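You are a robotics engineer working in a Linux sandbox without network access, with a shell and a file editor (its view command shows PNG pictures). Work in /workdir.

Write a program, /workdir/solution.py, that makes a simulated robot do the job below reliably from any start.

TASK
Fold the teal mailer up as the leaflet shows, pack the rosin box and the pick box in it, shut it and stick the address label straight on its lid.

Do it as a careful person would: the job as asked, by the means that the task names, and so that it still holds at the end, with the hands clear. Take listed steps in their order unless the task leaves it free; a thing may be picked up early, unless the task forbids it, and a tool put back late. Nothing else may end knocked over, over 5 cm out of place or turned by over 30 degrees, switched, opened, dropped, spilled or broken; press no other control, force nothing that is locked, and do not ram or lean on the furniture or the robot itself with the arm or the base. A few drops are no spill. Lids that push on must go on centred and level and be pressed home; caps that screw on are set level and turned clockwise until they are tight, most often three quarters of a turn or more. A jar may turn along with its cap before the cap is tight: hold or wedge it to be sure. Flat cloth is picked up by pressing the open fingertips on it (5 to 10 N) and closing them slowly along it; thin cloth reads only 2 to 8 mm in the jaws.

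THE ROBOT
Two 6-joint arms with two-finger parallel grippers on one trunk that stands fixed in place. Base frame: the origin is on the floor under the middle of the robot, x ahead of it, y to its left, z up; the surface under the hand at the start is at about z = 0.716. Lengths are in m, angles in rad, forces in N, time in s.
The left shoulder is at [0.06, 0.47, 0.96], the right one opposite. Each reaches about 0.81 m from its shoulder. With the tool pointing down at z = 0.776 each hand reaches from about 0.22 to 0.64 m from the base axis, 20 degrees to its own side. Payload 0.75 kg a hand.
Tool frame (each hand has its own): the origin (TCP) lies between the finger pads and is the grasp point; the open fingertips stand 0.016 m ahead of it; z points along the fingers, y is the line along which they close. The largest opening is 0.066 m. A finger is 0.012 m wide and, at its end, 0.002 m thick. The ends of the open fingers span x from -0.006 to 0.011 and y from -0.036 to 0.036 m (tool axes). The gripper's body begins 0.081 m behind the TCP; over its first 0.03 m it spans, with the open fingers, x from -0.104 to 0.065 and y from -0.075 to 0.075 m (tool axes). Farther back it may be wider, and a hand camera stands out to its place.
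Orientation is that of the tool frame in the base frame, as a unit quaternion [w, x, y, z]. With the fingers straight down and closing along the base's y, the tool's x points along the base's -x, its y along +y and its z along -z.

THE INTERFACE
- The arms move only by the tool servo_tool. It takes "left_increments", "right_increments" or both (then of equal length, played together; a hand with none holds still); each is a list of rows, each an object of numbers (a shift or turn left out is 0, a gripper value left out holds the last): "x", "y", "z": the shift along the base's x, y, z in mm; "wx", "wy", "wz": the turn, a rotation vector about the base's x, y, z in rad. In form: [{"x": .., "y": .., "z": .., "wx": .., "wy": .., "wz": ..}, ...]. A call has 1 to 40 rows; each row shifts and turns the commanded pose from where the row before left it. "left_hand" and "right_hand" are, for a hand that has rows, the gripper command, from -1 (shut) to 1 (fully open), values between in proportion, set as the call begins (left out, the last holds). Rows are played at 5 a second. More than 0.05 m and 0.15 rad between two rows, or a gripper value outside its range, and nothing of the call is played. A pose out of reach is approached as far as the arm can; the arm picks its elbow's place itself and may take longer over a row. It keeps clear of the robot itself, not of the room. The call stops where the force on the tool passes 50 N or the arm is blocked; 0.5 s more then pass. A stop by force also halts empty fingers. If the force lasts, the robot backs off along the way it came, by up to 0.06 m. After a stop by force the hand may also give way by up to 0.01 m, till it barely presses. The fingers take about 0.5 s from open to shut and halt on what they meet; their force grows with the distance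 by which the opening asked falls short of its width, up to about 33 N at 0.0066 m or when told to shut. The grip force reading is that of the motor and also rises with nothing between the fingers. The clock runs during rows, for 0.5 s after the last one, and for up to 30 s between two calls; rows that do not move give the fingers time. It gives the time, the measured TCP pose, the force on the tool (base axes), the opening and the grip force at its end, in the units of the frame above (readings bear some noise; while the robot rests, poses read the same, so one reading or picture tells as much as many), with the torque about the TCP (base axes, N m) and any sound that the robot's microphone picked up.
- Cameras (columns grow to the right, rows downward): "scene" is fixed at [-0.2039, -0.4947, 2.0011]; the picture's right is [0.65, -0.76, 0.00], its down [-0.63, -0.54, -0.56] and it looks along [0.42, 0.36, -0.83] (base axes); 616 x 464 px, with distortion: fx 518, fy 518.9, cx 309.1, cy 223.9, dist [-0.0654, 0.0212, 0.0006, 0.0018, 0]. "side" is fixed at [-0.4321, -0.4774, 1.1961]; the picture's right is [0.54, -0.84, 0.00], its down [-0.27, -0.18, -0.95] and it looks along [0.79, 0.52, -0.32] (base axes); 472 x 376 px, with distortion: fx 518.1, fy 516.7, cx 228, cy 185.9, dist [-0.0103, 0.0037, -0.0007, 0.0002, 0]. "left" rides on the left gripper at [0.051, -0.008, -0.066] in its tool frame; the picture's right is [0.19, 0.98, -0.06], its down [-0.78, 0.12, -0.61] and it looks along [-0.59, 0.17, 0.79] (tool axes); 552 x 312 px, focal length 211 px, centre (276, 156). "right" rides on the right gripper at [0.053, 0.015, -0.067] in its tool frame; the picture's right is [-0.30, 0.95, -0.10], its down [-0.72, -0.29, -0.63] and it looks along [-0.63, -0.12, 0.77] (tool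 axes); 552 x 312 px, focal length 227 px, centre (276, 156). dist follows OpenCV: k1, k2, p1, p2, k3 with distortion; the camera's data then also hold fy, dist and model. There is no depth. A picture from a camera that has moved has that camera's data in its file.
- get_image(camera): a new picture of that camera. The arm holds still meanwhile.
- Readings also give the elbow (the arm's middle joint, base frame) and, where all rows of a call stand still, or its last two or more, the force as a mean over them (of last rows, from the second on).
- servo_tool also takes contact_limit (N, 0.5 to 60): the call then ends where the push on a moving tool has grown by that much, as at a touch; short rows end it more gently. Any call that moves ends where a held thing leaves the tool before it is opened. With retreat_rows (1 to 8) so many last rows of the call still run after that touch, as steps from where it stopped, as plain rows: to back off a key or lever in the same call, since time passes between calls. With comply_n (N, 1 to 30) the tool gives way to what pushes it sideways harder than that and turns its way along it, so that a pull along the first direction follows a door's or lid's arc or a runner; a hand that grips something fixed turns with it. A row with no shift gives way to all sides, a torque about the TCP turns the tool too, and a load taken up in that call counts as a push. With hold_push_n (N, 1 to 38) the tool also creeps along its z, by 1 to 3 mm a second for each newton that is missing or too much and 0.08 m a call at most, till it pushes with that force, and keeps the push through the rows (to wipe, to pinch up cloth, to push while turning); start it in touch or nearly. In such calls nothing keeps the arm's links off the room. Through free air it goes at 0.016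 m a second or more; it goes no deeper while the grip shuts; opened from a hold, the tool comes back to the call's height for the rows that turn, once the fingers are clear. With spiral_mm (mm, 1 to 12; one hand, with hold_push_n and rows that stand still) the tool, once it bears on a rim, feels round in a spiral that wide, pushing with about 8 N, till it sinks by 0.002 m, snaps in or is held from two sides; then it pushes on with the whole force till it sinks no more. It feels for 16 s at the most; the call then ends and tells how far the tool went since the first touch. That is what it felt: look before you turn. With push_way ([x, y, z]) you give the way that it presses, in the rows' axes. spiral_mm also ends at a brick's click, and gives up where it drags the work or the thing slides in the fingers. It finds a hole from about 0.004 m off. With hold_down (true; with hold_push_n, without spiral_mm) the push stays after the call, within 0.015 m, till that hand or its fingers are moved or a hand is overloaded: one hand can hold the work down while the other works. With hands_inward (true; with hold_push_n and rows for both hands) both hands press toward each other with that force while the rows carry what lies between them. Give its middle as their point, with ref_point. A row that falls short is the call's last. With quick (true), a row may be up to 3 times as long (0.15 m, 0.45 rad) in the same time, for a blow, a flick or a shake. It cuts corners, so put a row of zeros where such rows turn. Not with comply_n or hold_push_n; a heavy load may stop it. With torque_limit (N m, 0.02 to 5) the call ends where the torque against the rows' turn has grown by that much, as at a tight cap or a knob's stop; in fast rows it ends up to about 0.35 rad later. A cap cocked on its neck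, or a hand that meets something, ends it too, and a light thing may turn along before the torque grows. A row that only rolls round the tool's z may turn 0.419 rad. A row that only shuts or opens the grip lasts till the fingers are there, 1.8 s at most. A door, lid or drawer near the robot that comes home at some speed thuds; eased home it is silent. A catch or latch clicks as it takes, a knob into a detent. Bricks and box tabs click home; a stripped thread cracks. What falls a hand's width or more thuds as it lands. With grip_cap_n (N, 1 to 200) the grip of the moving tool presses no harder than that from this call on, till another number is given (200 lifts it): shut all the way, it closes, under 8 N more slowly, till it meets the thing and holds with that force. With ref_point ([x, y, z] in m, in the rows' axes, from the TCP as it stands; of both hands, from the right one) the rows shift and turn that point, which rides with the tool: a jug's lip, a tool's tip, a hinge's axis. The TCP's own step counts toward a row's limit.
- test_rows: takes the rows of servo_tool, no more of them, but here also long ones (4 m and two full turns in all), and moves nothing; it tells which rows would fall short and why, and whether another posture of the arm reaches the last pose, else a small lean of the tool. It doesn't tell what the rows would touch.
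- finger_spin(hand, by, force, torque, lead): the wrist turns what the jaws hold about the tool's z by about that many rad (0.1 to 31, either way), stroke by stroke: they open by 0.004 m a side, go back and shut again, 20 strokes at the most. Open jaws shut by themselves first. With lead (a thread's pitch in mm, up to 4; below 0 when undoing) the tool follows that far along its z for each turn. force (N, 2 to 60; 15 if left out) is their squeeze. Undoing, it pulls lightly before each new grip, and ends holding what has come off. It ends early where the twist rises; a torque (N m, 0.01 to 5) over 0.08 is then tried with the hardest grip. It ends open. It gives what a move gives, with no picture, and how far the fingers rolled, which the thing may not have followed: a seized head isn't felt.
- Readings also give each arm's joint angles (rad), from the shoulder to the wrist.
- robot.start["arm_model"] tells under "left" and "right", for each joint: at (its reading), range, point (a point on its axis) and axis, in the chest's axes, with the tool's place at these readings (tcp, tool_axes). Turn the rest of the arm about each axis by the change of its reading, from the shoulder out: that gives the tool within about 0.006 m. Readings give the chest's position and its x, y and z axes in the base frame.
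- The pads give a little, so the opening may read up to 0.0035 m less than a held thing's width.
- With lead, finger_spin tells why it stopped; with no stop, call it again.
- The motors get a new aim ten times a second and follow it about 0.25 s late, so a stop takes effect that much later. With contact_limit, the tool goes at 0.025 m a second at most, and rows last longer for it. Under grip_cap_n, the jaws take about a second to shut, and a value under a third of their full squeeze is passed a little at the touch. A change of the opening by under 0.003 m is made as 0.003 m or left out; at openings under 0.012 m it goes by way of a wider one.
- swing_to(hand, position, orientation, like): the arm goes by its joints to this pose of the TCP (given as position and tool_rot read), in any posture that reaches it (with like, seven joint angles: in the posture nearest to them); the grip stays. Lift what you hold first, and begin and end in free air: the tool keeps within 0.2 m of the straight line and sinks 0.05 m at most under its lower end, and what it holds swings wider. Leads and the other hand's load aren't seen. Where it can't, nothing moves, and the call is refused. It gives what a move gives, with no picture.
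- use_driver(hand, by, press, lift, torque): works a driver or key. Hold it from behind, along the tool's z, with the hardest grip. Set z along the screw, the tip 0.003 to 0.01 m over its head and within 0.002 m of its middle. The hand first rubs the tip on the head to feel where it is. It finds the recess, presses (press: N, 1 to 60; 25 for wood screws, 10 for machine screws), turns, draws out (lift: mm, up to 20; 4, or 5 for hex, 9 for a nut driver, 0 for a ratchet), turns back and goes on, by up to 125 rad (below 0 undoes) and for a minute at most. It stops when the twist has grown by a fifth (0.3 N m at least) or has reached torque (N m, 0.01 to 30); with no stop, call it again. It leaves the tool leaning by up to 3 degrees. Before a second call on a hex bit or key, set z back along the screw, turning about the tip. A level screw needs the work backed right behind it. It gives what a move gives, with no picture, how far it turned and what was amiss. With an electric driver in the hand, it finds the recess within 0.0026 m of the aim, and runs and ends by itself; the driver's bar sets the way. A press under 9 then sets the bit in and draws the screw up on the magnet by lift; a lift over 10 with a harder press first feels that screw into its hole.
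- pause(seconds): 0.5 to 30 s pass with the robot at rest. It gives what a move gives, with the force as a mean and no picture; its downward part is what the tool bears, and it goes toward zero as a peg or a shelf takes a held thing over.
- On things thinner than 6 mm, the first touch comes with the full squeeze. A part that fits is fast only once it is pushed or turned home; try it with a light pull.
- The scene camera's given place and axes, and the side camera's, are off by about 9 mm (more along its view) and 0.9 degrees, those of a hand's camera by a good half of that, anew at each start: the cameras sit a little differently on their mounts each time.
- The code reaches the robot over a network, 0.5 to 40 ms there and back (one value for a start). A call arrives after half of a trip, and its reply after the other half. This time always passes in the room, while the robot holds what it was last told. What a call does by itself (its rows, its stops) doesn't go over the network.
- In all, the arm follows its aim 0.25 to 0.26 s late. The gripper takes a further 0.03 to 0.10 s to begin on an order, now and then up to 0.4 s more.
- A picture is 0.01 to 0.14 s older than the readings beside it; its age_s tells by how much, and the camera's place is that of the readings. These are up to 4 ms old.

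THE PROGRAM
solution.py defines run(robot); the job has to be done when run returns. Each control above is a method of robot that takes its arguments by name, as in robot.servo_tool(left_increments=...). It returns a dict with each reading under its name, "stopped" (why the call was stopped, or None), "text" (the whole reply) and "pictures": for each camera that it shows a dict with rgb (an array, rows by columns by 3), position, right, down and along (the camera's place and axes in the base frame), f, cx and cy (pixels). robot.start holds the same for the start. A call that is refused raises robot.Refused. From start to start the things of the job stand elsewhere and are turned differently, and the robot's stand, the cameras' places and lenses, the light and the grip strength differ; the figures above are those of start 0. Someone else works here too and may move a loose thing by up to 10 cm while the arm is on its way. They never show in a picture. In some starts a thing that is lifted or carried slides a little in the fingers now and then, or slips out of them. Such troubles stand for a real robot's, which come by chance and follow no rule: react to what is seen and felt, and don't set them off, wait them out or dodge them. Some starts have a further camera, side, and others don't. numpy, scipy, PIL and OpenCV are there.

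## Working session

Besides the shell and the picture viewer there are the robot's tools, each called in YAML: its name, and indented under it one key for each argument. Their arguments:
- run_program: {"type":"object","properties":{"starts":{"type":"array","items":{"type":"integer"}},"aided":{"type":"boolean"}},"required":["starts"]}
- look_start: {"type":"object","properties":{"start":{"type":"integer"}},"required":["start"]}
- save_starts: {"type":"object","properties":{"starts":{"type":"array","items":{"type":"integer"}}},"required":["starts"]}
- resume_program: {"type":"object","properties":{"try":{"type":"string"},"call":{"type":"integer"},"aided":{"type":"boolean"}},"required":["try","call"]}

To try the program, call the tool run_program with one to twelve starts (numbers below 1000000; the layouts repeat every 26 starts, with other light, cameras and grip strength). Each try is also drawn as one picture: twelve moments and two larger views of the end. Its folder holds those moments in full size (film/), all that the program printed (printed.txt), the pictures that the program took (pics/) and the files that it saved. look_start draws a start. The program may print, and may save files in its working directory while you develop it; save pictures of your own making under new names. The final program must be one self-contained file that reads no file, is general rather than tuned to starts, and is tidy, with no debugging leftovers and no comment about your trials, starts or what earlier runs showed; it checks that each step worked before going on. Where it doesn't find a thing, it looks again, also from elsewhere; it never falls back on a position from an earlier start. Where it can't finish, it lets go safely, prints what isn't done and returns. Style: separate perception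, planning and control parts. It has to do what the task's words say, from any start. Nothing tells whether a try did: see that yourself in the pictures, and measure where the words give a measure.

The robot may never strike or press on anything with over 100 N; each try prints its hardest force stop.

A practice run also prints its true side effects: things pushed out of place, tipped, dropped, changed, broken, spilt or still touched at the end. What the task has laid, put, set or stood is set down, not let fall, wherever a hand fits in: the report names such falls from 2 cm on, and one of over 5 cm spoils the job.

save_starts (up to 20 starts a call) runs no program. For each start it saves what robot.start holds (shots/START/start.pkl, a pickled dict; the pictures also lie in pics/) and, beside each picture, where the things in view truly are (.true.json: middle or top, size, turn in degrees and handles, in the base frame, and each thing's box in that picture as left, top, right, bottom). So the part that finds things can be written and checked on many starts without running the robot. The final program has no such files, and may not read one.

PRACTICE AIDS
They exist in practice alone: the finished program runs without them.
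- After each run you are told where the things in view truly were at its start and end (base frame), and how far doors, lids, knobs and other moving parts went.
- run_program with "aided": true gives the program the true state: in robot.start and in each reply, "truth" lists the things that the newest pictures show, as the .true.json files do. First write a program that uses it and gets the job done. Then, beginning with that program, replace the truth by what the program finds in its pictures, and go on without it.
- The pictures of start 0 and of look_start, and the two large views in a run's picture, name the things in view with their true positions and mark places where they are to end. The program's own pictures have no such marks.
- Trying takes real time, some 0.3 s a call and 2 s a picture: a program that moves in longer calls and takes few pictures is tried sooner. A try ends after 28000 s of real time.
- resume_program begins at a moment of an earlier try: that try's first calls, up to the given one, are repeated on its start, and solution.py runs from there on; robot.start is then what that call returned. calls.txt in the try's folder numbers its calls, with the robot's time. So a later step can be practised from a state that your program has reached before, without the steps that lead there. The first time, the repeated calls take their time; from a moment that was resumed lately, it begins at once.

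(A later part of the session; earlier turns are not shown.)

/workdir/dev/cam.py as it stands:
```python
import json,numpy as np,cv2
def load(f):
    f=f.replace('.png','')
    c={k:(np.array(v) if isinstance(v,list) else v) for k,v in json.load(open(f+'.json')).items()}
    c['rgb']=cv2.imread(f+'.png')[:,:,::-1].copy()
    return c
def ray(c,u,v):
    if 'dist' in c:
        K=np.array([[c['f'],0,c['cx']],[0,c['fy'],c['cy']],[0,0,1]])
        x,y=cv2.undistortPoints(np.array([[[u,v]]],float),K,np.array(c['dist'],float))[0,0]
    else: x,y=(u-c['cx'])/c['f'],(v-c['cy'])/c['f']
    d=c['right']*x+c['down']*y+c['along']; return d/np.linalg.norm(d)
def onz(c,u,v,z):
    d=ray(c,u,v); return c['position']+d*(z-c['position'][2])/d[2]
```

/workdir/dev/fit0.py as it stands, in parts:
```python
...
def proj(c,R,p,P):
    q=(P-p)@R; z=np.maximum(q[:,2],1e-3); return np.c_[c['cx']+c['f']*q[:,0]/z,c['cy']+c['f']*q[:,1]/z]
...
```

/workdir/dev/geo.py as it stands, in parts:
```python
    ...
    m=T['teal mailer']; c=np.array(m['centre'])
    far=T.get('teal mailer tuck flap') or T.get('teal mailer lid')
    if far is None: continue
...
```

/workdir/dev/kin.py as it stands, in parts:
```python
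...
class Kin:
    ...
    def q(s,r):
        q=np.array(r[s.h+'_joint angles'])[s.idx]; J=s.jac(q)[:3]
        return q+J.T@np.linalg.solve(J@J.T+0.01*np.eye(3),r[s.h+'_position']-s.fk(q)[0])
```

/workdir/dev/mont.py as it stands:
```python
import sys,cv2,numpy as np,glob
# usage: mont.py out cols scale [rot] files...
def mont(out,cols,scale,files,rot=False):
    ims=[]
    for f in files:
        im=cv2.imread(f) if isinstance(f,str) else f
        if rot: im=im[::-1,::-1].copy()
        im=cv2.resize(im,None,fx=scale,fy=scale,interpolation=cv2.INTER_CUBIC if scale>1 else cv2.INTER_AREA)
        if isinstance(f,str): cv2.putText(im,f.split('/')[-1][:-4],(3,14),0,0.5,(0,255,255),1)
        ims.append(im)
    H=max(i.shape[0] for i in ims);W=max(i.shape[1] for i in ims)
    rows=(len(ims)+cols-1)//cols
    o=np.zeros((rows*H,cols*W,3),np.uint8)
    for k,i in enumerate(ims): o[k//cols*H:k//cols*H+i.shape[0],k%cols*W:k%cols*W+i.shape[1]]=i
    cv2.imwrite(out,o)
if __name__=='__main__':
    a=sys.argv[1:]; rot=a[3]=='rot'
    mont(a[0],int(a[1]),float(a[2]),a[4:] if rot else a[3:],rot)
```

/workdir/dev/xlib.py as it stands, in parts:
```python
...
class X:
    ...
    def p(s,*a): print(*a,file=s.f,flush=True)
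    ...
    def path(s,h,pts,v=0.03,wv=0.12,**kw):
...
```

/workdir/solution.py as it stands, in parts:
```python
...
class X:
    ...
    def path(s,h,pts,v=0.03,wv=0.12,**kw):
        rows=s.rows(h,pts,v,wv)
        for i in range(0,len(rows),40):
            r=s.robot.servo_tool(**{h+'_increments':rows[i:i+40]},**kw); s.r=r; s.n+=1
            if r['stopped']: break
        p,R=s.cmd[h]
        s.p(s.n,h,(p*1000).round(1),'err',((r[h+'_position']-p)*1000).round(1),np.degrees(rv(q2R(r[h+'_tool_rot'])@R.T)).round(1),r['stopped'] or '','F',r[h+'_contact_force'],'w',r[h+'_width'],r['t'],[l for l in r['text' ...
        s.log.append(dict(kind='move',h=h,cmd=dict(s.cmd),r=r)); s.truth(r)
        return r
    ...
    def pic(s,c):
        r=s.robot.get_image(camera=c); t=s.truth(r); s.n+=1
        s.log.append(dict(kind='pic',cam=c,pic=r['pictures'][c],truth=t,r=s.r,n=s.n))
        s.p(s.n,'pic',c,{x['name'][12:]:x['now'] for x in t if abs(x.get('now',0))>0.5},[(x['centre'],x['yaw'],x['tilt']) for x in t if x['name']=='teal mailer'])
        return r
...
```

```bash
cd /workdir; cat > dev/an4.py <<'E'
import sys,pickle; sys.path.insert(0,'dev')
from cam import *
from scipy.spatial.transform import Rotation as Rot
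# inner faces of the open fingers, rectified with the stated mounts, averaged over starts
S=8; outs=[]; mounts=[]
Xg,Zg=np.meshgrid(np.arange(-30*S,30*S)/S/1e3,np.arange(-45*S,30*S)/S/1e3)
for s in(0,4,13,20):
    d=pickle.load(open(f'shots/{s}/start.pkl','rb'))
    for h,sg in(('left',1),('right',-1)):
        c=d['pictures'][h]; q=d[h+'_tool_rot']; R=Rot.from_quat([q[1],q[2],q[3],q[0]]).as_matrix(); p=np.array(d[h+'_position'])
        P=np.stack([Xg,0*Xg+sg*0.033,Zg],-1)@R.T+p-c['position']; z=np.maximum(P@c['along'],1e-3)
        im=cv2.remap(c['rgb'][:,:,::-1].copy(),(c['cx']+c['f']*(P@c['right'])/z).astype('f'),(c['cy']+c['f']*(P@c['down'])/z).astype('f'),2)
        im=(255*(im/255)**0.55).astype('u1')
        for x in range(-30,30,5):
            for z in range(-45,30,5): cv2.circle(im,((x+30)*S,(z+45)*S),3 if x==0 and z==0 else 1,(0,0,255),-1)
        outs.append(cv2.resize(im,None,fx=0.7,fy=0.7))
cv2.imwrite('v/a.png',np.vstack([np.hstack(outs[:4]),np.hstack(outs[4:])]))
for s in range(32):
    d=pickle.load(open(f'shots/{s}/start.pkl','rb'))
    for h in('left','right'):
        c=d['pictures'][h]; q=d[h+'_tool_rot']; R=Rot.from_quat([q[1],q[2],q[3],q[0]]).as_matrix(); p=np.array(d[h+'_position'])
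        mounts.append(np.r_[R.T@(c['position']-p)*1e3,R.T@c['along'],R.T@c['right'],c['f'],c['rgb'].shape[:2]])
np.set_printoptions(linewidth=200,suppress=True); m=np.array(mounts); print(m.min(0).round(2));print(m.mean(0).round(2));print(m.max(0).round(2)); print(m[0].round(2),m[52].round(2))
E
python3 dev/an4.py
```

```text
[ 43.31 -20.94 -70.19  -0.65  -0.23   0.75  -0.34   0.94  -0.11 190.4  312.   552.  ]
[ 50.37  -1.2  -66.24  -0.57  -0.01   0.81  -0.01   0.97  -0.   219.48 312.   552.  ]
[ 57.11  19.55 -62.37  -0.51   0.23   0.85   0.34   0.99   0.11 240.9  312.   552.  ]
[ 50.37  -9.07 -66.53  -0.59   0.17   0.79   0.19   0.98  -0.06 211.3  312.   552.  ] [ 48.22 -16.11 -65.43  -0.55   0.16   0.82   0.22   0.98  -0.04 230.9  312.   552.  ]
```

View /workdir/v/a.png

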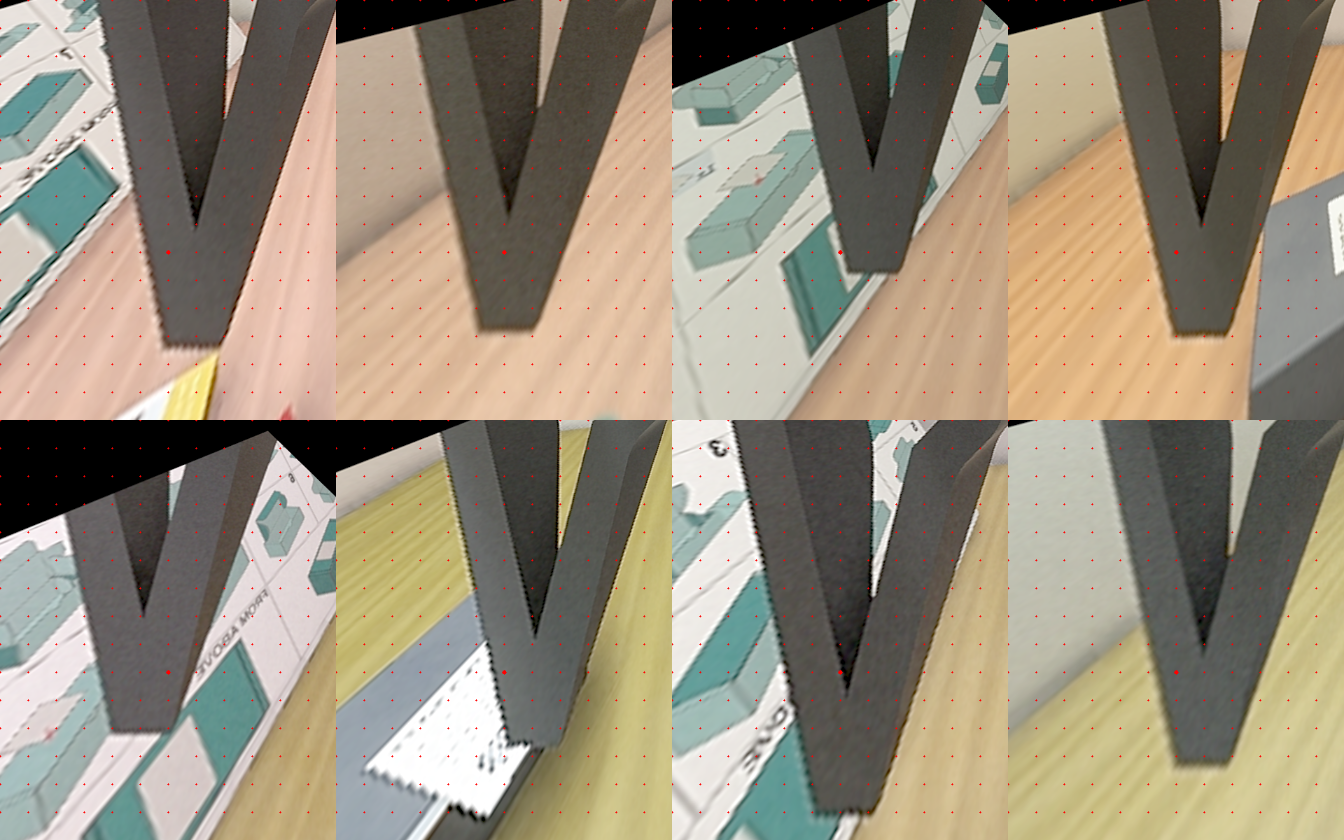

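```bash
cd /workdir; cat > dev/an5.py <<'E'
import sys,pickle; sys.path.insert(0,'dev')
from fit0 import *
np.set_printoptions(linewidth=200,suppress=True)
def model(g,w):
    x0,x1,s0,s1,t0,t1,gap,gs=g; P=[];T=[];N=[]
    for sg in(1,-1):
        y=w/2+gap
        for d in np.arange(0.003,0.036,0.002):
            P.append([x0-s0*d,sg*(y+gs*d),0.016-d]);T.append([-s0,0,-1]);N.append([-1,0,0])
            P.append([x1+s1*d,sg*(y+t0+t1*d),0.016-d]);T.append([s1,sg*t1,-1]);N.append([1,sg*1,0.3])
        for a in np.linspace(0.2,0.8,6): P.append([x0+a*(x1-x0),sg*y,0.016]);T.append([1,0,0]);N.append([0,0,1])
    return np.array(P),np.array(T,float),np.array(N,float)
def meas(c,R,p,w,g,rg):
    P,T,N=model(g,w); d=np.sqrt(cv2.GaussianBlur(c['rgb'].astype('f'),(0,0),0.6).max(2))**2
    u=proj(c,R,p,P); tt=proj(c,R,p,P+T*1e-3)-u; tt/=np.linalg.norm(tt,axis=1)[:,None]
    n=np.c_[tt[:,1],-tt[:,0]]; n*=np.sign(((proj(c,R,p,P+N*1e-3)-u)*n).sum(1))[:,None]
    s=np.arange(-rg-3,rg+3.01,0.5); U=u[:,None]+s[None,:,None]*n[:,None]
    v=map_coordinates(d,[U[...,1],U[...,0]],order=1,mode='nearest'); gr=gaussian_filter1d(v,1.5,axis=1,order=1)
    ok=(np.roll(v,6,1)<75)&(np.roll(v,-6,1)>85); ok[:,:6]=0; ok[:,-6:]=0
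    k=(gr*ok*np.exp(-0.5*(s/rg)**2)).argmax(1).clip(1,len(s)-2); i=np.arange(len(P)); a,b,cc=gr[i,k-1],gr[i,k],gr[i,k+1]
    good=ok[i,k]&((N[:,0]>0)|((P[:,1]-p[1])*np.sign(P[:,1])>0.004)&(w>0.01))
    return u+(s[k]+0.5*np.clip(0.5*(a-cc)/(a-2*b+cc-1e-9),-1,1))[:,None]*n,n,good
def mount(c,r,h):
    q=r[h+'_tool_rot']; R=Rot.from_quat([q[1],q[2],q[3],q[0]]).as_matrix()
    return R.T@np.c_[c['right'],c['down'],c['along']],R.T@(c['position']-r[h+'_position'])
sets=[]
for s in range(32):
    d=pickle.load(open(f'shots/{s}/start.pkl','rb'))
    for h in('left','right'):
        c=d['pictures'][h]; ims=[(c,0.066)]
        if s in(13,20):
            L=pickle.load(open(f'runs/006_start{s}/log.pkl','rb')); ims+=[(e['pic'],e['r'][h+'_width']) for e in L if e['kind']=='pic' and e['cam']==h][35:40]
        sets.append(dict(s=s,h=h,ims=ims,m=mount(c,d,h),x=np.zeros(6)))
g=np.array([-0.0025,0.0075,0.2,0.25,0.001,0.27,0,0]); g0=g.copy(); sig=np.r_[[0.004]*3,[0.006]*3]
def pose(S,x): return Rot.from_rotvec(x[3:]).as_matrix()@S['m'][0],S['m'][1]+x[:3]
def res(S,x,g): return np.concatenate([(((proj(c,*pose(S,x),model(g,w)[0])-m)*n).sum(1))[k] for (c,w),(m,n,k) in zip(S['ims'],S['me'])])
for rg in(35,25,12,6,4,3,3):
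    Hs=np.diag(1/np.array([.002,.002,.1,.03,.002,.1,.001,.02])**2); bs=-Hs@(g-g0)
    for S in sets:
        S['me']=[meas(c,*pose(S,S['x']),w,g,rg) for c,w in S['ims']]
        o=least_squares(lambda x:np.r_[res(S,x,g),x/sig],S['x'],loss='soft_l1',f_scale=rg/4,max_nfev=6); S['x']=o.x; r=res(S,o.x,g); S['r']=np.median(abs(r)); S['n']=len(r)
        Jg=np.array([(res(S,o.x,g+1e-5*np.eye(8)[i])-r)/1e-5 for i in range(8)]).T; Jx=np.array([(res(S,o.x+1e-5*np.eye(6)[i],g)-r)/1e-5 for i in range(6)]).T
        w=1/(1+r**2); Hx=(Jx.T*w)@Jx+np.diag(1/sig**2); Hgx=(Jg.T*w)@Jx
        Hs+=(Jg.T*w)@Jg-Hgx@np.linalg.solve(Hx,Hgx.T); bs-=(Jg.T*w)@r-Hgx@np.linalg.solve(Hx,(Jx.T*w)@r+o.x/sig**2)
    if rg<20 and rg>3: g=g+np.linalg.solve(Hs,bs)
    X=np.array([S['x'] for S in sets]); print(rg,(g*1e3).round(2),np.median([S['r'] for S in sets]).round(2),(X.mean(0)*1e3).round(1),(X.std(0)*1e3).round(1))
print(sorted([round(float(S['r']),2) for S in sets])[-8:])
for S in sets:
    if S['s'] in(13,20): print(S['s'],S['h'],(S['x']*1e3).round(1),S['r'],[w for c,w in S['ims']])
E
python3 dev/an5.py; sed -i "s/for terms in(.*):/for terms in(['off','mount','base','dir'],['off','mount','base','dir','grav','s1','c1','lash'],['off','mount','base','dir','grav'],):/" dev/an3.py; python3 dev/an3.py
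```

```text
35 [ -2.5   7.5 200.  250.    1.  270.    0.    0. ] 0.42 [-0.8  1.  -0.6 -2.   7.1 -0.1] [ 4.1  3.8  5.2 15.3  7.2  7.4]
25 [ -2.5   7.5 200.  250.    1.  270.    0.    0. ] 0.26 [-0.8  1.2 -0.9  0.2  8.1  1. ] [ 3.9  3.9  5.3 18.5  8.5  6.3]
12 [ -1.93   8.01 330.15 211.35   0.95 403.3   -0.4   79.26] 0.24 [-0.9  1.2 -0.8  0.   8.7  1.1] [ 3.9  3.9  5.4 20.1  9.2  6.6]
6 [ -2.22   7.95 339.11 198.94   0.76 438.95  -0.28  86.53] 0.19 [-0.3  1.1 -0.1 -1.   7.2  0.6] [ 4.   3.7  5.4 16.7  8.8  7.2]
4 [ -2.17   7.8  342.8  201.75   0.88 428.51  -0.18  88.56] 0.11 [-0.1  1.2  0.5 -0.6 -0.6  0.6] [4.3 3.3 5.4 3.7 3.5 5.3]
3 [ -2.17   7.8  342.8  201.75   0.88 428.51  -0.18  88.56] 0.09 [-0.   1.2 -0.  -0.8  0.1  0.4] [4.3 3.3 5.4 4.  3.6 5.4]
3 [ -2.17   7.8  342.8  201.75   0.88 428.51  -0.18  88.56] 0.08 [-0.   1.2 -0.1 -0.7 -0.   0.5] [4.3 3.3 5.4 4.  3.6 5.5]
[0.12, 0.12, 0.13, 0.13, 0.14, 0.15, 0.15, 0.21]
13 left [ 4.8  1.4  8.3 -3.1  1.  -8.5] 0.20921699787932865 [0.066, 0.066, 0.0429, 0.0201, 0.0, 0.0653]
13 right [-0.3  2.9 -2.7 -3.4  5.2  4.6] 0.14745568673879061 [0.066, 0.066, 0.0429, 0.0201, 0.0, 0.0657]
20 left [-1.3  2.  -5.1 -0.9  2.8 -8.8] 0.10733043248844387 [0.066, 0.066, 0.0431, 0.0201, 0.0, 0.0657]
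20 right [-0.2  1.9 -4.5 -4.9  3.1  4.6] 0.1154540768680323 [0.066, 0.066, 0.0431, 0.0201, 0.0, 0.0657]
runs/006_start13 right
   ['base', 'dir'] 1.97 [1.1 1.6 1.1 4.  6.  6. ]
   ['base', 'dir', 'grav', 's1', 'c1', 'lash'] 1.75 [1.3 1.2 1.  3.7 4.5 5.5]
   ['base', 'dir', 'grav'] 1.9 [1.2 1.5 1.  4.7 5.3 5.2]
     off [ -5.  21. -31.  12. -36.  18.] mount [-0.  4.  0.  3.  4. 20.] base [-9.  2.  5.  8. -6. -5.] dir [-2. -3. -3. -5. -1. -5.] grav [ 0. -5. 29.  3.  3.  2.]
runs/006_start13 left
   ['base', 'dir'] 1.93 [0.8 1.  1.2 5.2 3.9 4. ]
   ['base', 'dir', 'grav', 's1', 'c1', 'lash'] 1.74 [0.8 1.1 1.1 5.6 4.4 4. ]
   ['base', 'dir', 'grav'] 1.88 [0.7 1.2 1.2 6.2 4.  4.6]
     off [  6.  -7. -14. -35. -54.   7.] mount [ 6.  2.  7. -5. -4. -6.] base [-11.  -2.   1.  20.  -0.  -6.] dir [-2. -2. -4. -3. -3. -4.] grav [ 0.  4.  9. -2.  2. -2.]
runs/006_start20 right
   ['base', 'dir'] 1.14 [0.4 1.2 0.8 2.7 2.1 4. ]
   ['base', 'dir', 'grav', 's1', 'c1', 'lash'] 0.94 [0.5 0.8 0.6 2.8 2.3 2.5]
   ['base', 'dir', 'grav'] 1.07 [0.5 1.  0.7 2.9 1.5 3.8]
     off [ -6.  34. -10.  20. -19. -12.] mount [  1.   2.  -3.   1.  -3. -15.] base [ -6.   0.   5.   5. -13.  -6.] dir [-0. -0. -0. -1.  1. -0.] grav [ 0. -9.  3.  3. -1.  2.]
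runs/006_start20 left
   ['base', 'dir'] 0.9 [0.2 0.6 0.6 3.2 1.7 2. ]
   ['base', 'dir', 'grav', 's1', 'c1', 'lash'] 0.75 [0.4 0.4 0.4 2.3 1.7 1.4]
   ['base', 'dir', 'grav'] 0.84 [0.3 0.4 0.6 2.3 1.4 1.4]
     off [ -2.  26. -21.  -1.  -8.  18.] mount [ -1.   2.  -6.  -2.   1. -19.] base [-5. -1.  4.  5.  1.  2.] dir [-0.  0. -0. -1. -1. -1.] grav [  0. -11.   7.  -4.  -1.  -3.]
```

```bash
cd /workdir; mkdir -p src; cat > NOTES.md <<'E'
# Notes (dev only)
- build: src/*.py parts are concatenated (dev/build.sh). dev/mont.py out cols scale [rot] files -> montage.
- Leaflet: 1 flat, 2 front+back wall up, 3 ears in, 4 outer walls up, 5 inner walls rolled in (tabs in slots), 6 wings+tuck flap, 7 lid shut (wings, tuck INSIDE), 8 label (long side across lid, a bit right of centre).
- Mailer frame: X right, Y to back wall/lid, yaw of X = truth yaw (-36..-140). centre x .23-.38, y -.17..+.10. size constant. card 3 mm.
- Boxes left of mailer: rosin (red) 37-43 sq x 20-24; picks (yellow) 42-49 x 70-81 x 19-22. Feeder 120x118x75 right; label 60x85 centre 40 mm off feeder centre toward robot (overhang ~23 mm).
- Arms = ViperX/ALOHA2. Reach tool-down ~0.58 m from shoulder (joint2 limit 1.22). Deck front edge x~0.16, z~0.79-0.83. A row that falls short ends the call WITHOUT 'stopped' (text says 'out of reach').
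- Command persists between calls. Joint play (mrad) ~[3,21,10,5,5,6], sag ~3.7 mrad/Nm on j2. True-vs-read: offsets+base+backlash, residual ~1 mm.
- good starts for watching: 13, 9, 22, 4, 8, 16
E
cat > src/a_geometry.py <<'E'
"""Fold a roll-end mailer, pack two small boxes in it, shut it and label it.

Parts: geometry and models, perception, control, planning, and the job itself.
Lengths are in metres and angles in radians unless a name says otherwise.
"""
import cv2
import numpy as np
from scipy.ndimage import gaussian_filter1d, map_coordinates

MM = 1e-3
DEG = np.pi / 180
HANDS = ("left", "right")
EX, EY, EZ = np.eye(3)


# ======================================================================================
# Geometry
# ======================================================================================

def unit(v):
    v = np.asarray(v, float)
    return v / (np.linalg.norm(v, axis=-1, keepdims=True) + 1e-12)


def cross(a, b):
    a, b = np.asarray(a, float), np.asarray(b, float)
    return a[..., [1, 2, 0]] * b[..., [2, 0, 1]] - a[..., [2, 0, 1]] * b[..., [1, 2, 0]]


def rotation(vector):
    return cv2.Rodrigues(np.asarray(vector, float))[0]


def rotation_vector(matrix):
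    skew = 0.5 * np.array([matrix[2, 1] - matrix[1, 2], matrix[0, 2] - matrix[2, 0],
                           matrix[1, 0] - matrix[0, 1]])
    if np.trace(matrix) > 3 - 1e-6:
        return skew
    return cv2.Rodrigues(np.ascontiguousarray(matrix))[0].ravel()


def wrap(angle, period=2 * np.pi):
    return (angle + period / 2) % period - period / 2


class Pose:
    """A rigid transform: position p and rotation matrix R."""

    def __init__(self, p=(0, 0, 0), R=None):
        self.p = np.array(p, float)
        self.R = np.eye(3) if R is None else R

    def __mul__(self, other):
        return Pose(self.p + self.R @ other.p, self.R @ other.R)

    def __call__(self, points):
        return np.asarray(points) @ self.R.T + self.p

    def inverse(self):
        return Pose(-self.R.T @ self.p, self.R.T)

    def shifted(self, shift):
        return Pose(self.p + shift, self.R)

    def nudged(self, twist):
        return Pose(self.p + twist[:3], rotation(twist[3:]) @ self.R)

    def twist_to(self, other):
        return np.r_[other.p - self.p, rotation_vector(other.R @ self.R.T)]

    @property
    def yaw(self):
        return np.arctan2(self.R[1, 0], self.R[0, 0])

    @staticmethod
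    def about(point, axis, angle):
        R = rotation(np.asarray(axis, float) * angle)
        return Pose(point - R @ point, R)


E
cat > src/b_models.py <<'E'
# ======================================================================================
# Models: the arm, the fingers and the mailer's die cut
# ======================================================================================

TIP = Pose([2.8 * MM, 0, 16 * MM])      # middle of the fingertips in the tool frame
FULL_OPENING = 66 * MM


def read_tool(reading, hand):
    w, *v = reading[hand + "_tool_rot"]
    return Pose(reading[hand + "_position"], rotation(2 * np.arctan2(np.linalg.norm(v), w) * unit(v)))


class Kinematics:
    """One arm's nominal kinematics, from the model that the robot gives."""

    def __init__(self, start, hand):
        model = start["arm_model"][hand]
        chest = Pose(start["chest position"], np.array(start["chest axes"]).T)
        self.hand = hand
        self.used = [i for i, axis in enumerate(model["axis"]) if any(axis)]
        self.rest = np.array(model["at"])[self.used]
        self.limits = np.array(model["range"])[self.used]
        self.points = chest(np.array(model["point"])[self.used])
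        self.axes = unit(np.array(model["axis"])[self.used] @ chest.R.T)
        u, _, vt = np.linalg.svd(np.array(model["tool_axes"]).T)
        self.tool = chest * Pose(model["tcp"], u @ vt)

    def chain(self, q):
        """The tool's pose, and a point on and the direction of each joint's axis."""
        R, shift = np.eye(3), np.zeros(3)
        points, axes = np.empty((6, 3)), np.empty((6, 3))
        for i in range(6):
            points[i], axes[i] = R @ self.points[i] + shift, R @ self.axes[i]
            R = R @ rotation(self.axes[i] * (q[i] - self.rest[i]))
            shift = points[i] - R @ self.points[i]
        return Pose(shift, R) * self.tool, points, axes

    def forward(self, q):
        return self.chain(q)[0]

    def jacobian(self, q, at=None):
        tool, points, axes = self.chain(q)
        return np.vstack([cross(axes, (tool.p if at is None else at) - points).T, axes.T])

    def inverse(self, pose, seed):
        """Joint angles near the seed that give the pose, or None."""
        q = np.array(seed, float)
        for _ in range(40):
            tool, points, axes = self.chain(q)
            error = tool.twist_to(pose)
            if np.abs(error).max() < 2e-5:
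                return q
            J = np.vstack([cross(axes, tool.p - points).T, axes.T])
            step = np.linalg.solve(J.T @ J + 1e-6 * np.eye(6), J.T @ error)
            q += step * min(1, 0.4 / np.abs(step).max())
            q[2] = max(q[2], 0.23)
        return None

    def read(self, reading):
        """Joint angles, sharpened by the more finely given tool position."""
        q = np.array(reading[self.hand + "_joint angles"])[self.used]
        J = self.jacobian(q)[:3]
        error = reading[self.hand + "_position"] - self.forward(q).p
        return q + J.T @ np.linalg.solve(J @ J.T + 0.01 * np.eye(3), error)

    def gravity(self, q):
        """Rough torque of the arm's own weight on each joint."""
        tool, points, axes = self.chain(q)
        forearm = points[4] - points[2]
        lumps = ((0.80, points[1] + 0.7 * (points[2] - points[1]), 2),
                 (0.32, points[2] + 0.35 * forearm, 3), (0.41, points[2] + 0.83 * forearm, 4),
                 (0.12, tool([0, 0, -0.155]), 5), (0.60, tool([-0.02, 0, -0.095]), 6))
        torque = np.zeros(6)
        for mass, at, joints in lumps:
            lever = at - points[:joints]
            torque[:joints] += 9.81 * mass * (lever[:, 0] * axes[:joints, 1] - lever[:, 1] * axes[:joints, 0])
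        return torque


def finger_outline(opening):
    """Points, tangents and outward directions of the fingers' edges, in the tool frame."""
    rows = []
    for side in (1, -1):
        y = opening / 2 - 0.18 * MM
        for back in np.arange(3, 36, 2) * MM:
            z = 16 * MM - back
            rows.append(([-2.17 * MM - 0.343 * back, side * (y + 0.089 * back), z],
                         [-0.343, side * 0.089, -1], [-1, 0, 0]))
            rows.append(([7.8 * MM + 0.202 * back, side * (y + 0.88 * MM + 0.429 * back), z],
                         [0.202, side * 0.429, -1], [1, side, 0.3]))
        rows += [([x, side * y, 16 * MM], [1, 0, 0], [0, 0, 1]) for x in np.linspace(0, 5.8, 6) * MM]
    return tuple(np.array(column, float) for column in zip(*rows))


# The mailer's frame: origin in the middle of its floor, in the card's middle plane;
# x to its right, y toward the lid, z up. The die cut is given in millimetres.
CARD = 3 * MM


class Panel:
    def __init__(self, parent, pivot, axis, outline):
        outline = np.array(outline, float)
        if cv2.contourArea(outline.astype(np.float32), oriented=True) < 0:
            outline = outline[::-1]
        self.parent = parent
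        self.pivot = np.r_[pivot, 0] * MM
        self.axis = np.asarray(axis, float)
        self.outline = np.c_[outline, np.zeros(len(outline))] * MM


def die_cut():
    def both_sides(half):
        return half + [(-x, y) for x, y in half[::-1]]

    panels = {
        "floor": Panel(None, (0, 0), EX, both_sides([(93.2, -54), (93.2, 54)])),
        "front": Panel("floor", (0, -54), -EX, both_sides([(90, -116.3), (90, -54)])),
        "back": Panel("floor", (0, 54), EX, both_sides([(90, 54), (90, 117)])),
        "lid": Panel("back", (0, 117), EX, both_sides([(82, 117), (82, 221.7)])),
        "tuck": Panel("lid", (0, 221.7), EX,
                      both_sides([(77.6, 221.7), (77, 256), (74.5, 266), (68, 274), (58, 277.3)])),
    }
    ear = [(90, 57), (134, 57), (138, 61), (138, 98.5), (113.5, 113), (90, 114.5)]
    for side, sign in (("left", -1), ("right", 1)):
        for name, parent, outline in (
                ("front ear", "front", [(x, -y) for x, y in ear]),
                ("back ear", "back", ear),
                ("outer", "floor", [(93.2, -55.3), (156.2, -55.3), (156.2, 55.3), (93.2, 55.3)]),
                ("top", side + " outer", [(156.2, -51.5), (163.2, -51.2), (163.2, 51.2), (156.2, 51.5)]),
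                ("inner", side + " top", [(163.2, -51.2), (222, -48.3), (222, 48.3), (163.2, 51.2)]),
                ("wing", "lid", [(82, 119), (93, 121), (105, 128), (115, 137), (134.3, 163),
                                 (134.3, 196), (82, 213)])):
            panels[f"{side} {name}"] = Panel(parent, (sign * outline[0][0], 0), -sign * EY,
                                             [(sign * x, y) for x, y in outline])
    return panels


PANELS = die_cut()
CREASES = [name for name in PANELS if name != "floor"]


def panel_poses(floor, angles):
    """Where each panel's flat coordinates go for these crease angles."""
    poses = {"floor": floor}
    for name in CREASES:
        panel = PANELS[name]
        poses[name] = poses[panel.parent] * Pose.about(panel.pivot, panel.axis, angles.get(name, 0.0))
    return poses


E
cat > src/c_perception.py <<'E'
# ======================================================================================
# Perception
# ======================================================================================

class View:
    """One picture with its lens."""

    def __init__(self, camera, data):
        self.camera = camera
        self.rgb = cv2.GaussianBlur(np.asarray(data["rgb"], np.float32), (0, 0), 0.7)
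        self.focal = np.array([data["f"], data.get("fy", data["f"])], float)
        self.centre = np.array([data["cx"], data["cy"]], float)
        if "dist" in data:
            lens = np.array([[self.focal[0], 0, self.centre[0]], [0, self.focal[1], self.centre[1]], [0, 0, 1]])
            self.rgb = cv2.undistort(self.rgb, lens, np.asarray(data["dist"], float))
        u, _, vt = np.linalg.svd(np.c_[data["right"], data["down"], data["along"]])
        self.stated = Pose(data["position"], u @ vt)
        self.pose = self.stated
        self.size = np.array(self.rgb.shape[1::-1])

    def project(self, points):
        local = (points - self.pose.p) @ self.pose.R
        return self.centre + self.focal * local[..., :2] / np.maximum(local[..., 2:], 1e-3)

    def rays(self, pixels):
        flat = (np.asarray(pixels, float) - self.centre) / self.focal
        return np.concatenate([flat, np.ones_like(flat[..., :1])], axis=-1) @ self.pose.R.T

    def on_level(self, pixels, height):
        rays = self.rays(pixels)
        return self.pose.p + rays * (height - self.pose.p[2]) / np.minimum(rays[..., 2:], -1e-3)

    def shows(self, points, margin=4):
        pixels = self.project(points)
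        ahead = (points - self.pose.p) @ self.pose.R[:, 2] > 0.02
        return ahead & np.all((pixels > margin) & (pixels < self.size - 1 - margin), axis=-1)

    def across(self, points, tangents, outwards):
        """Pixels of edge points, the edges' outward normals there, and pixels per metre along these."""
        pixels = self.project(points)
        along = unit(self.project(points + 1e-4 * tangents) - pixels)
        normals = np.c_[along[:, 1], -along[:, 0]]
        normals *= np.where(np.sum((self.project(points + 1e-4 * outwards) - pixels) * normals, 1) < 0, -1, 1)[:, None]
        slopes = np.stack([np.sum((self.project(points + 1e-5 * e) - pixels) * normals, 1) / 1e-5
                           for e in (EX, EY, EZ)], axis=1)
        return pixels, normals, slopes

    @staticmethod
    def sample(image, pixels):
        return map_coordinates(image, [pixels[..., 1], pixels[..., 0]], order=1, mode="nearest")

    @property
    def brightness(self):
        return self.rgb.max(axis=2)

    @property
    def teal_excess(self):
        return np.minimum(self.rgb[..., 1], self.rgb[..., 2]) - self.rgb[..., 0]

    @property
    def tealness(self):
        return self.teal_excess / (self.teal_excess + 2 * self.rgb[..., 0] + 30)


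def find_steps(view, pixels, normals, reach, signal, inside, outside):
    """Along each normal, the offset at which the signal drops from an inside to an outside pixel."""
    offsets = np.arange(-np.ceil(reach.max()) - 3, np.ceil(reach.max()) + 3.1, 0.5)
    lines = pixels[:, None] + offsets[None, :, None] * normals[:, None]
    drop = -gaussian_filter1d(view.sample(signal, lines), 1.5, axis=1, order=1)
    fits = np.roll(view.sample(inside.astype(np.float32), lines) > 0.5, 6, axis=1)
    fits &= np.roll(view.sample(outside.astype(np.float32), lines) > 0.5, -6, axis=1)
    fits &= (np.abs(offsets) <= reach[:, None]) & np.all((lines > 2) & (lines < view.size - 3), axis=2)
    fits &= (drop >= np.roll(drop, 1, axis=1)) & (drop >= np.roll(drop, -1, axis=1)) & (drop > 0.5)
    best = (drop * fits * np.exp(-(offsets / reach[:, None]) ** 2)).argmax(axis=1).clip(1, len(offsets) - 2)
    rows = np.arange(len(pixels))
    before, peak, after = drop[rows, best - 1], drop[rows, best], drop[rows, best + 1]
    refined = offsets[best] + 0.25 * np.clip((before - after) / (before - 2 * peak + after - 1e-9), -2, 2)
    return refined, fits[rows, best]


def cut_edges(spacing=4 * MM):
    """Samples of the blank's cut edges: panel index, point, tangent and outward direction."""
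    rows = []
    for index, panel in enumerate(PANELS.values()):
        for a, b in zip(panel.outline, np.roll(panel.outline, -1, axis=0)):
            length, tangent = np.linalg.norm(b - a), unit(b - a)
            outward = cross(tangent, EZ)
            for along in np.arange(2.5 * MM, length - 2 * MM, spacing):
                beyond = (a + along * tangent + 1 * MM * outward)[:2] / MM
                if all(cv2.pointPolygonTest((other.outline[:, :2] / MM).astype(np.float32), tuple(beyond), False) < 0
                       for other in PANELS.values()):
                    rows.append((index, a + along * tangent, tangent, outward))
    return tuple(np.array(column) for column in zip(*rows))


CUT_EDGES = cut_edges()


def card_hits(poses, origin, targets):
    """For rays from origin through the targets: how far (target = 1) each meets card, else infinity."""
    nearest = np.full(len(targets), np.inf)
    for name, panel in PANELS.items():
        to_flat = poses[name].inverse()
        start = to_flat(origin)
        rays = to_flat(targets) - start
        reach = -start[2] / np.where(np.abs(rays[:, 2]) < 1e-9, 1e-9, rays[:, 2])
        hits = start[:2] + reach[:, None] * rays[:, :2]
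        corners = panel.outline[:, :2]
        sides = np.roll(corners, -1, axis=0) - corners
        relative = hits[:, None] - corners
        inside = np.all(sides[:, 0] * relative[..., 1] - sides[:, 1] * relative[..., 0] >= 0, axis=1)
        nearest = np.where(inside & (reach > 0), np.minimum(nearest, reach), nearest)
    return nearest


class World:
    """A Kalman filter over the arms' and cameras' errors and the mailer's pose and creases.

    Its frame is near the base frame, with the table level.
    """

    DRIFT = np.array([2, 2, 3, 4, 4, 4]) * 1e-3

    def __init__(self, start):
        self.arms = {hand: Kinematics(start, hand) for hand in HANDS}
        self.joints = {hand: self.arms[hand].read(start) for hand in HANDS}
        self.travel = {hand: np.zeros(6) for hand in HANDS}
        self.opening = {hand: start[hand + "_width"] for hand in HANDS}
        self.mounts = {hand: self.arms[hand].forward(self.joints[hand]).inverse()
                       * View(hand, start["pictures"][hand]).stated for hand in HANDS}
        spreads = {"mailer": [0.1, 0.1, 8 * MM, 1e-4, 1e-4, 1.0], "creases": [1e-3] * len(CREASES)}
        for camera in ("scene", "side"):
            spreads[camera] = [7 * MM] * 3 + [0.01] * 3
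        for hand in HANDS:
            spreads[hand, "offset"] = [0.015, 0.02, 0.02, 0.03, 0.03, 0.03]
            spreads[hand, "drift"] = self.DRIFT
            spreads[hand, "backlash"] = [0.002] * 6
            spreads[hand, "flex"] = [1e-6, 1e-3, 3e-3, 0.015, 0.015, 0.03]
            spreads[hand, "base"] = [4 * MM] * 3 + [0.008] * 3
            spreads[hand, "mount"] = [4.5 * MM] * 3 + [0.006] * 3
        ends = np.cumsum([len(spread) for spread in spreads.values()])
        self.at = {key: np.arange(end - len(spreads[key]), end) for key, end in zip(spreads, ends)}
        self.at.update({name: self.at["creases"][[i]] for i, name in enumerate(CREASES)})
        self.state = np.zeros(ends[-1])
        self.cov = np.diag(np.concatenate(list(spreads.values())) ** 2)
        self.state[self.at["mailer"][2]] = 0.72
        for hand in HANDS:
            self.state[self.at[hand, "backlash"]] = 0.0015

    def __getitem__(self, key):
        return self.state[self.at[key]]

    # ---- what the state says -----------------------------------------------------------

    @property
    def mailer(self):
        x = self["mailer"]
        return Pose(x[:3], rotation([x[3], x[4], 0]) @ rotation(EZ * x[5]))

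    @property
    def table(self):
        return self["mailer"][2] - CARD / 2

    @property
    def creases(self):
        return dict(zip(CREASES, self["creases"]))

    def base(self, hand):
        error = self[hand, "base"]
        return Pose.about(self.arms[hand].points[0], error[3:], 1).shifted(error[:3])

    def joint_error(self, hand, q, travel):
        """True less read joint angles; travel is -1..1 by the way that each joint last went."""
        return (self[hand, "offset"] + self[hand, "drift"] - self[hand, "backlash"] * travel
                + self[hand, "flex"] * self.arms[hand].gravity(q))

    def true_joints(self, hand):
        return self.joints[hand] + self.joint_error(hand, self.joints[hand], self.travel[hand])

    def tool(self, hand):
        return self.base(hand) * self.arms[hand].forward(self.true_joints(hand))

    def tip(self, hand):
        return self.tool(hand) * TIP

    def mount(self, hand):
        return self.mounts[hand].nudged(self[hand, "mount"])

    def place(self, view):
        """Give the view its best pose; returns how that pose moves with the state."""
        camera = view.camera
        motion = np.zeros((6, len(self.state)))
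        if camera not in HANDS:
            view.pose = view.stated.nudged(self[camera])
            motion[:, self.at[camera]] = np.eye(6)
            return motion
        arm, tool = self.arms[camera], self.tool(camera)
        view.pose = tool * self.mount(camera)
        J = arm.jacobian(self.true_joints(camera), view.pose.p)
        by_base = np.eye(6)
        by_base[:3, 3:] = cross(np.eye(3), view.pose.p - arm.points[0]).T
        for part, block in (("offset", J), ("drift", J), ("backlash", -J * self.travel[camera]),
                            ("flex", J * arm.gravity(self.joints[camera])), ("base", by_base),
                            ("mount", np.kron(np.eye(2), tool.R))):
            motion[:, self.at[camera, part]] = block
        return motion

    # ---- what changes it ---------------------------------------------------------------

    def follow(self, reading):
        """Take in the readings after a move."""
        for hand in HANDS:
            q = self.arms[hand].read(reading)
            moved = q - self.joints[hand]
            self.joints[hand] = q
            self.opening[hand] = reading[hand + "_width"]
            self.travel[hand] = np.clip(self.travel[hand] + moved / 0.005, -1, 1)
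            kept = np.exp(-np.linalg.norm(moved) / 1.0)
            index = self.at[hand, "drift"]
            self.state[index] *= kept
            self.cov[index] *= kept
            self.cov[:, index] *= kept
            self.cov[index, index] += (1 - kept ** 2) * self.DRIFT ** 2

    def assume(self, index, values, spreads):
        self.state[index] = values
        self.cov[index] = 0
        self.cov[:, index] = 0
        self.cov[index, index] = np.square(spreads)

    def assume_mailer(self, pose, shift, turn):
        self.assume(self.at["mailer"][[0, 1, 5]], [pose.p[0], pose.p[1], pose.yaw], [shift, shift, turn])

    def loosen_mailer(self, shift, turn):
        index = self.at["mailer"][[0, 1, 5]]
        self.cov[index, index] += np.square([shift, shift, turn])

    def assume_creases(self, degrees, spread_degrees):
        for name, angle in degrees.items():
            self.assume(self.at[name], angle * DEG, spread_degrees * DEG)

    def _fit(self, measure, rounds=(1, 0.7, 0.5, 0.3, 0.15, 0.07, 0, 0)):
        """Iterated robust update. measure(reach_of) gives residuals in pixels, their slopes by the
        state and the number of edge points looked for. Returns how many fit, and their share."""
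        prior, information = self.state.copy(), np.linalg.inv(self.cov)
        for share in rounds:
            def reach_of(slopes):
                spread = np.sqrt(np.sum((slopes @ self.cov) * slopes, axis=1))
                return np.maximum(share * np.minimum(2.5 * spread, 45), 3.0)

            residuals, slopes, sought = measure(reach_of)
            if len(residuals) < 10:
                self.state = prior
                return 0, 0.0
            scale, step = reach_of(slopes) / 4, np.zeros_like(prior)
            for widen in (4, 2, 1, 1):
                weights = 1 / (1 + ((residuals - slopes @ step) / (widen * scale)) ** 2) / (1 + scale) ** 2
                total = information + (slopes.T * weights) @ slopes
                step = np.linalg.solve(total, (slopes.T * weights) @ residuals + information @ (prior - self.state))
            self.state = self.state + step
        self.cov = np.linalg.inv(total)
        self.cov = (self.cov + self.cov.T) / 2
        good = int(np.sum(np.abs(residuals - slopes @ step) < 1.2))
        return good, good / sought

    def _update(self, measure, least_share):
        before = self.state.copy(), self.cov.copy()
        good, share = self._fit(measure)
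        if share < least_share:
            self.state, self.cov = before
        return good, share

    def see_fingers(self, view):
        """Fit a hand camera's seat to the outline of that hand's open fingers."""
        hand = view.camera
        points, tangents, outwards = finger_outline(self.opening[hand])
        brightness = view.brightness

        def measure(reach_of):
            view.pose = self.mount(hand)
            pixels, normals, by_point = view.across(points, tangents, outwards)
            slopes = np.zeros((len(points), len(self.state)))
            slopes[:, self.at[hand, "mount"]] = -np.c_[by_point, cross(points - view.pose.p, by_point)]
            offsets, found = find_steps(view, pixels, normals, reach_of(slopes), -brightness,
                                        brightness < 75, brightness > 80)
            return offsets[found], slopes[found], len(points)

        return self._update(measure, 0.6)

    def see_mailer(self, view, least_share=0.4):
        """Fit everything to the mailer's outline against what lies behind it."""
        owners, flat_points, flat_tangents, flat_outwards = CUT_EDGES
        signal, tealness = view.teal_excess, view.tealness
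        inside, outside = tealness > 0.1, (tealness < 0) & (view.brightness > 70)

        def measure(reach_of):
            camera_motion = self.place(view)
            poses = panel_poses(self.mailer, self.creases)
            turns = np.array([poses[name].R for name in PANELS])[owners]
            points = np.einsum("nij,nj->ni", turns, flat_points) + np.array([poses[name].p for name in PANELS])[owners]
            tangents, outwards = (np.einsum("nij,nj->ni", turns, v) for v in (flat_tangents, flat_outwards))
            sight = unit(view.pose.p - points)
            facing = np.sum(sight * turns[:, :, 2], axis=1)
            points = points + turns[:, :, 2] * (np.sign(facing) * CARD / 2)[:, None]
            pixels, normals, by_point = view.across(points, tangents, outwards)
            clear = np.isinf(card_hits(poses, view.pose.p, view.pose.p + view.rays(pixels + 5 * normals)))
            keep = view.shows(points) & clear & (np.abs(facing) > 0.15)
            keep &= view.sample(view.brightness, pixels) > 50
            if not keep.any():
                return [], [], 1
            points, by_point = points[keep], by_point[keep]
            slopes = -np.c_[by_point, cross(points - view.pose.p, by_point)] @ camera_motion
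            slopes[:, self.at["mailer"]] = np.c_[by_point, cross(points - self.mailer.p, by_point)]
            for index, name in enumerate(PANELS):
                mine = owners[keep] == index
                while name != "floor" and mine.any():
                    panel = PANELS[name]
                    swing = cross(poses[name].R @ panel.axis, points[mine] - poses[name](panel.pivot))
                    slopes[mine, self.at[name][0]] = np.sum(swing * by_point[mine], axis=1)
                    name = panel.parent
            offsets, found = find_steps(view, pixels[keep], normals[keep], reach_of(slopes), signal, inside, outside)
            view.matches = pixels[keep], normals[keep], offsets, found, owners[keep]
            return offsets[found], slopes[found], len(points)

        result = self._update(measure, least_share)
        self.place(view)
        return result


def locate_blank(world, views, cell=4 * MM):
    """Rough pose of the flat blank: its shape matched to the teal seen on the table. Also a score."""
    xs, ys = np.arange(-0.1, 0.9, cell), np.arange(-0.64, 0.64, cell)
    grid = np.stack([*np.meshgrid(xs, ys), np.full((len(ys), len(xs)), world.table + CARD)], axis=-1)
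    evidence = np.zeros(grid.shape[:2], np.float32)
    for view in views:
        world.place(view)
        votes = (view.tealness > 0.12).astype(np.float32) - ((view.tealness < -0.03) & (view.brightness > 80))
        evidence += view.sample(votes, view.project(grid)) * view.shows(grid)
    half = int(0.29 / cell)
    best = (-np.inf, None)
    for yaw in np.arange(-180, 180, 3) * DEG:
        shape = np.zeros((2 * half + 1,) * 2, np.float32)
        for panel in PANELS.values():
            corners = (panel.outline @ rotation(EZ * yaw).T)[:, :2] / cell + half
            cv2.fillConvexPoly(shape, np.round(corners * 16).astype(np.int32), 1.0, shift=4)
        _, score, _, (column, row) = cv2.minMaxLoc(cv2.matchTemplate(evidence, shape, cv2.TM_CCORR))
        if score / shape.sum() > best[0]:
            best = score / shape.sum(), Pose([xs[column + half], ys[row + half], 0], rotation(EZ * yaw))
    return best


E
cat > src/d_control.py <<'E'
# ======================================================================================
# Control
# ======================================================================================

class Trouble(Exception):
    """A step cannot be done or did not work."""


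class Servo:
    """Learns how far one soft arm rests from its command, so that commands can lead by that much.

    Its unknowns: the error of the command as booked here (6), and each joint's friction (6) and sag (6).
    """

    STIFFNESS = np.array([100, 265, 227, 78, 37, 10.0])

    def __init__(self, arm, q):
        self.arm = arm
        self.state = np.r_[np.zeros(6), 3, 19, 10, 5, 5, 6, 0, 3.7, 1.5, 16, 3, 0] * 1e-3
        self.cov = np.diag(np.square(np.r_[np.zeros(6), 2, 6, 4, 2, 2, 2, 0.1, 0.7, 1.5, 8, 8, 20] * 1e-3))
        self.way = np.zeros(6)
        self.rebook(q)

    def rebook(self, q):
        """Guess the robot's own command anew, after it has set it by itself."""
        self.command = self.arm.forward(q + self.lead(q, self.way))
        self.state[:6] = 0
        self.cov[:6] = 0
        self.cov[:, :6] = 0
        self.cov[:6, :6] = np.diag([0.012] * 3 + [0.04] * 3) ** 2

    def lead(self, q, way):
        return self.state[6:12] * way - self.state[12:] * self.arm.gravity(q)

    def learn(self, q, settled):
        """Update from where the arm came to rest in free air; settled marks joints that kept one way."""
        aim = self.arm.inverse(self.command, q)
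        if aim is None:
            return
        to_joints = np.linalg.pinv(self.arm.jacobian(aim), 1e-3)
        slopes = np.c_[-to_joints[:, :3], -to_joints[:, 3:] @ self.command.R,
                       np.diag(self.way), -np.diag(self.arm.gravity(q))]
        noise = np.where(settled, [0.002, 0.003, 0.004, 0.005, 0.005, 0.005], self.state[6:12] + 0.005)
        surprise = aim - q - slopes @ self.state
        self.cov += np.diag(np.square(np.r_[[0.1] * 3, [0.2] * 3, [0.15] * 6, 0, 0.03, 0.08, 0.5, 0.5, 1] * 1e-3))
        expected = slopes @ self.cov @ slopes.T
        noise = noise ** 2 * np.maximum(1, surprise ** 2 / (np.diag(expected) + noise ** 2) / 3)
        gain = self.cov @ slopes.T @ np.linalg.inv(expected + np.diag(noise))
        self.state += gain @ surprise
        self.cov -= gain @ slopes @ self.cov
        self.command = self.command.nudged(np.r_[self.state[:3], self.command.R @ self.state[3:6]])
        self.state[:6] = 0


class Arms:
    """Moves the fingertips along paths given in the world's frame."""

    def __init__(self, robot, world):
        self.robot, self.world = robot, world
        self.reading = robot.start
        self.servos = {hand: Servo(world.arms[hand], world.joints[hand]) for hand in HANDS}
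        self.push = {hand: np.zeros(3) for hand in HANDS}
        self.heard = ""

    def look(self, camera):
        view = View(camera, self.robot.get_image(camera=camera)["pictures"][camera])
        self.world.place(view)
        return view

    def _call(self, **arguments):
        self.reading = self.robot.servo_tool(**arguments)
        self.world.follow(self.reading)
        self.heard += self.reading["text"]
        return not self.reading["stopped"] and "out of reach" not in self.reading["text"]

    def joint_path(self, hand, tips, seed=None):
        """True joint angles for each fingertip pose, or None if one is out of reach."""
        arm, to_base, from_tip = self.world.arms[hand], self.world.base(hand).inverse(), TIP.inverse()
        path = [self.world.true_joints(hand) if seed is None else seed]
        for tip in tips:
            path.append(arm.inverse(to_base * tip * from_tip, path[-1]))
            if path[-1] is None:
                return None
        return np.array(path)

    def _rows(self, hand, tips, pushes):
        """Rows that lead the soft joints so that the fingertips follow the poses and give the pushes."""
        world, servo, arm = self.world, self.servos[hand], self.world.arms[hand]
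        path = self.joint_path(hand, tips)
        if path is None:
            raise Trouble(f"the {hand} hand cannot reach where it has to go")
        rows, travel = [], world.travel[hand]
        for before, true, push in zip(path, path[1:], pushes):
            load = arm.jacobian(true)[:3].T @ push / servo.STIFFNESS
            more_load = arm.jacobian(true)[:3].T @ (push - self.push[hand]) / servo.STIFFNESS
            servo.way = np.clip(servo.way + (true - before + more_load) / 0.0015, -1, 1)
            travel = np.clip(travel + (true - before) / 0.0015, -1, 1)
            q = true - world.joint_error(hand, true, travel)
            command = arm.forward(q + servo.lead(q, servo.way) + load)
            step = servo.command.twist_to(command)
            step /= max(1, np.linalg.norm(step[:3]) / 0.049, np.linalg.norm(step[3:]) / 0.148)
            servo.command, self.push[hand] = servo.command.nudged(step), push
            rows.append(dict(zip(("x", "y", "z", "wx", "wy", "wz"), np.r_[step[:3] / MM, step[3:]].tolist())))
        last = np.diff(path[-6:], axis=0)
        return rows, np.all(last * servo.way > -1e-4, axis=0) & (np.abs(last.sum(axis=0)) > 0.006)

    def move(self, paths, speed=0.12, push=None, grip=None, free=False, **options):
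        """Take each hand through its list of fingertip poses, the lists in step with each other.

        push: the force that a hand is to exert (one for the path, or one for each pose);
        grip: its opening; free: nothing is touched, so the servo may learn from the move.
        """
        paths = {hand: [path] if isinstance(path, Pose) else list(path) for hand, path in paths.items()}
        count = max(map(len, paths.values()))
        corners, forces = {}, {}
        for hand, path in paths.items():
            corners[hand] = [self.world.tip(hand)] + path + path[-1:] * (count - len(path))
            wanted = np.broadcast_to((push or {}).get(hand, np.zeros(3)), (count, 3))
            forces[hand] = np.vstack([self.push[hand], wanted])
        tips, pushes = {hand: [] for hand in paths}, {hand: [] for hand in paths}
        for i in range(count):
            twists = {hand: corners[hand][i].twist_to(corners[hand][i + 1]) for hand in paths}
            steps = int(max(max(np.linalg.norm(t[:3]) / (0.2 * speed), np.linalg.norm(t[3:]) / 0.11)
                            for t in twists.values())) + 1
            shares = list(np.arange(1, steps + 1) / steps)
            if i == count - 1:
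                shares[-1:] = [1 - 0.4 / steps, 1 - 0.1 / steps, 1]
            for hand in paths:
                tips[hand] += [corners[hand][i].nudged(twists[hand] * s) for s in shares]
                pushes[hand] += [forces[hand][i] * (1 - s) + forces[hand][i + 1] * s for s in shares]
        plans = {hand: self._rows(hand, tips[hand], pushes[hand]) for hand in paths}
        options.update({hand + "_hand": float(np.clip(2 * width / FULL_OPENING - 1, -1, 1))
                        for hand, width in (grip or {}).items()})
        total = len(next(iter(tips.values())))
        for first in range(0, total, 40):
            rows = {hand + "_increments": plan[0][first:first + 40] for hand, plan in plans.items()}
            if not self._call(**rows, **options):
                for hand in paths:
                    self.servos[hand].rebook(self.world.joints[hand])
                    self.push[hand] = np.zeros(3)
                return False
        if free:
            for hand, (_, settled) in plans.items():
                self.servos[hand].learn(self.world.joints[hand], settled)
        return True

    def reach(self, paths, within=1.5 * MM, **options):
        """A move through free air, corrected until the fingertips are where they should be."""
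        done = self.move(paths, free=True, **options)
        goals = {hand: path if isinstance(path, Pose) else path[-1] for hand, path in paths.items()}
        for _ in range(3):
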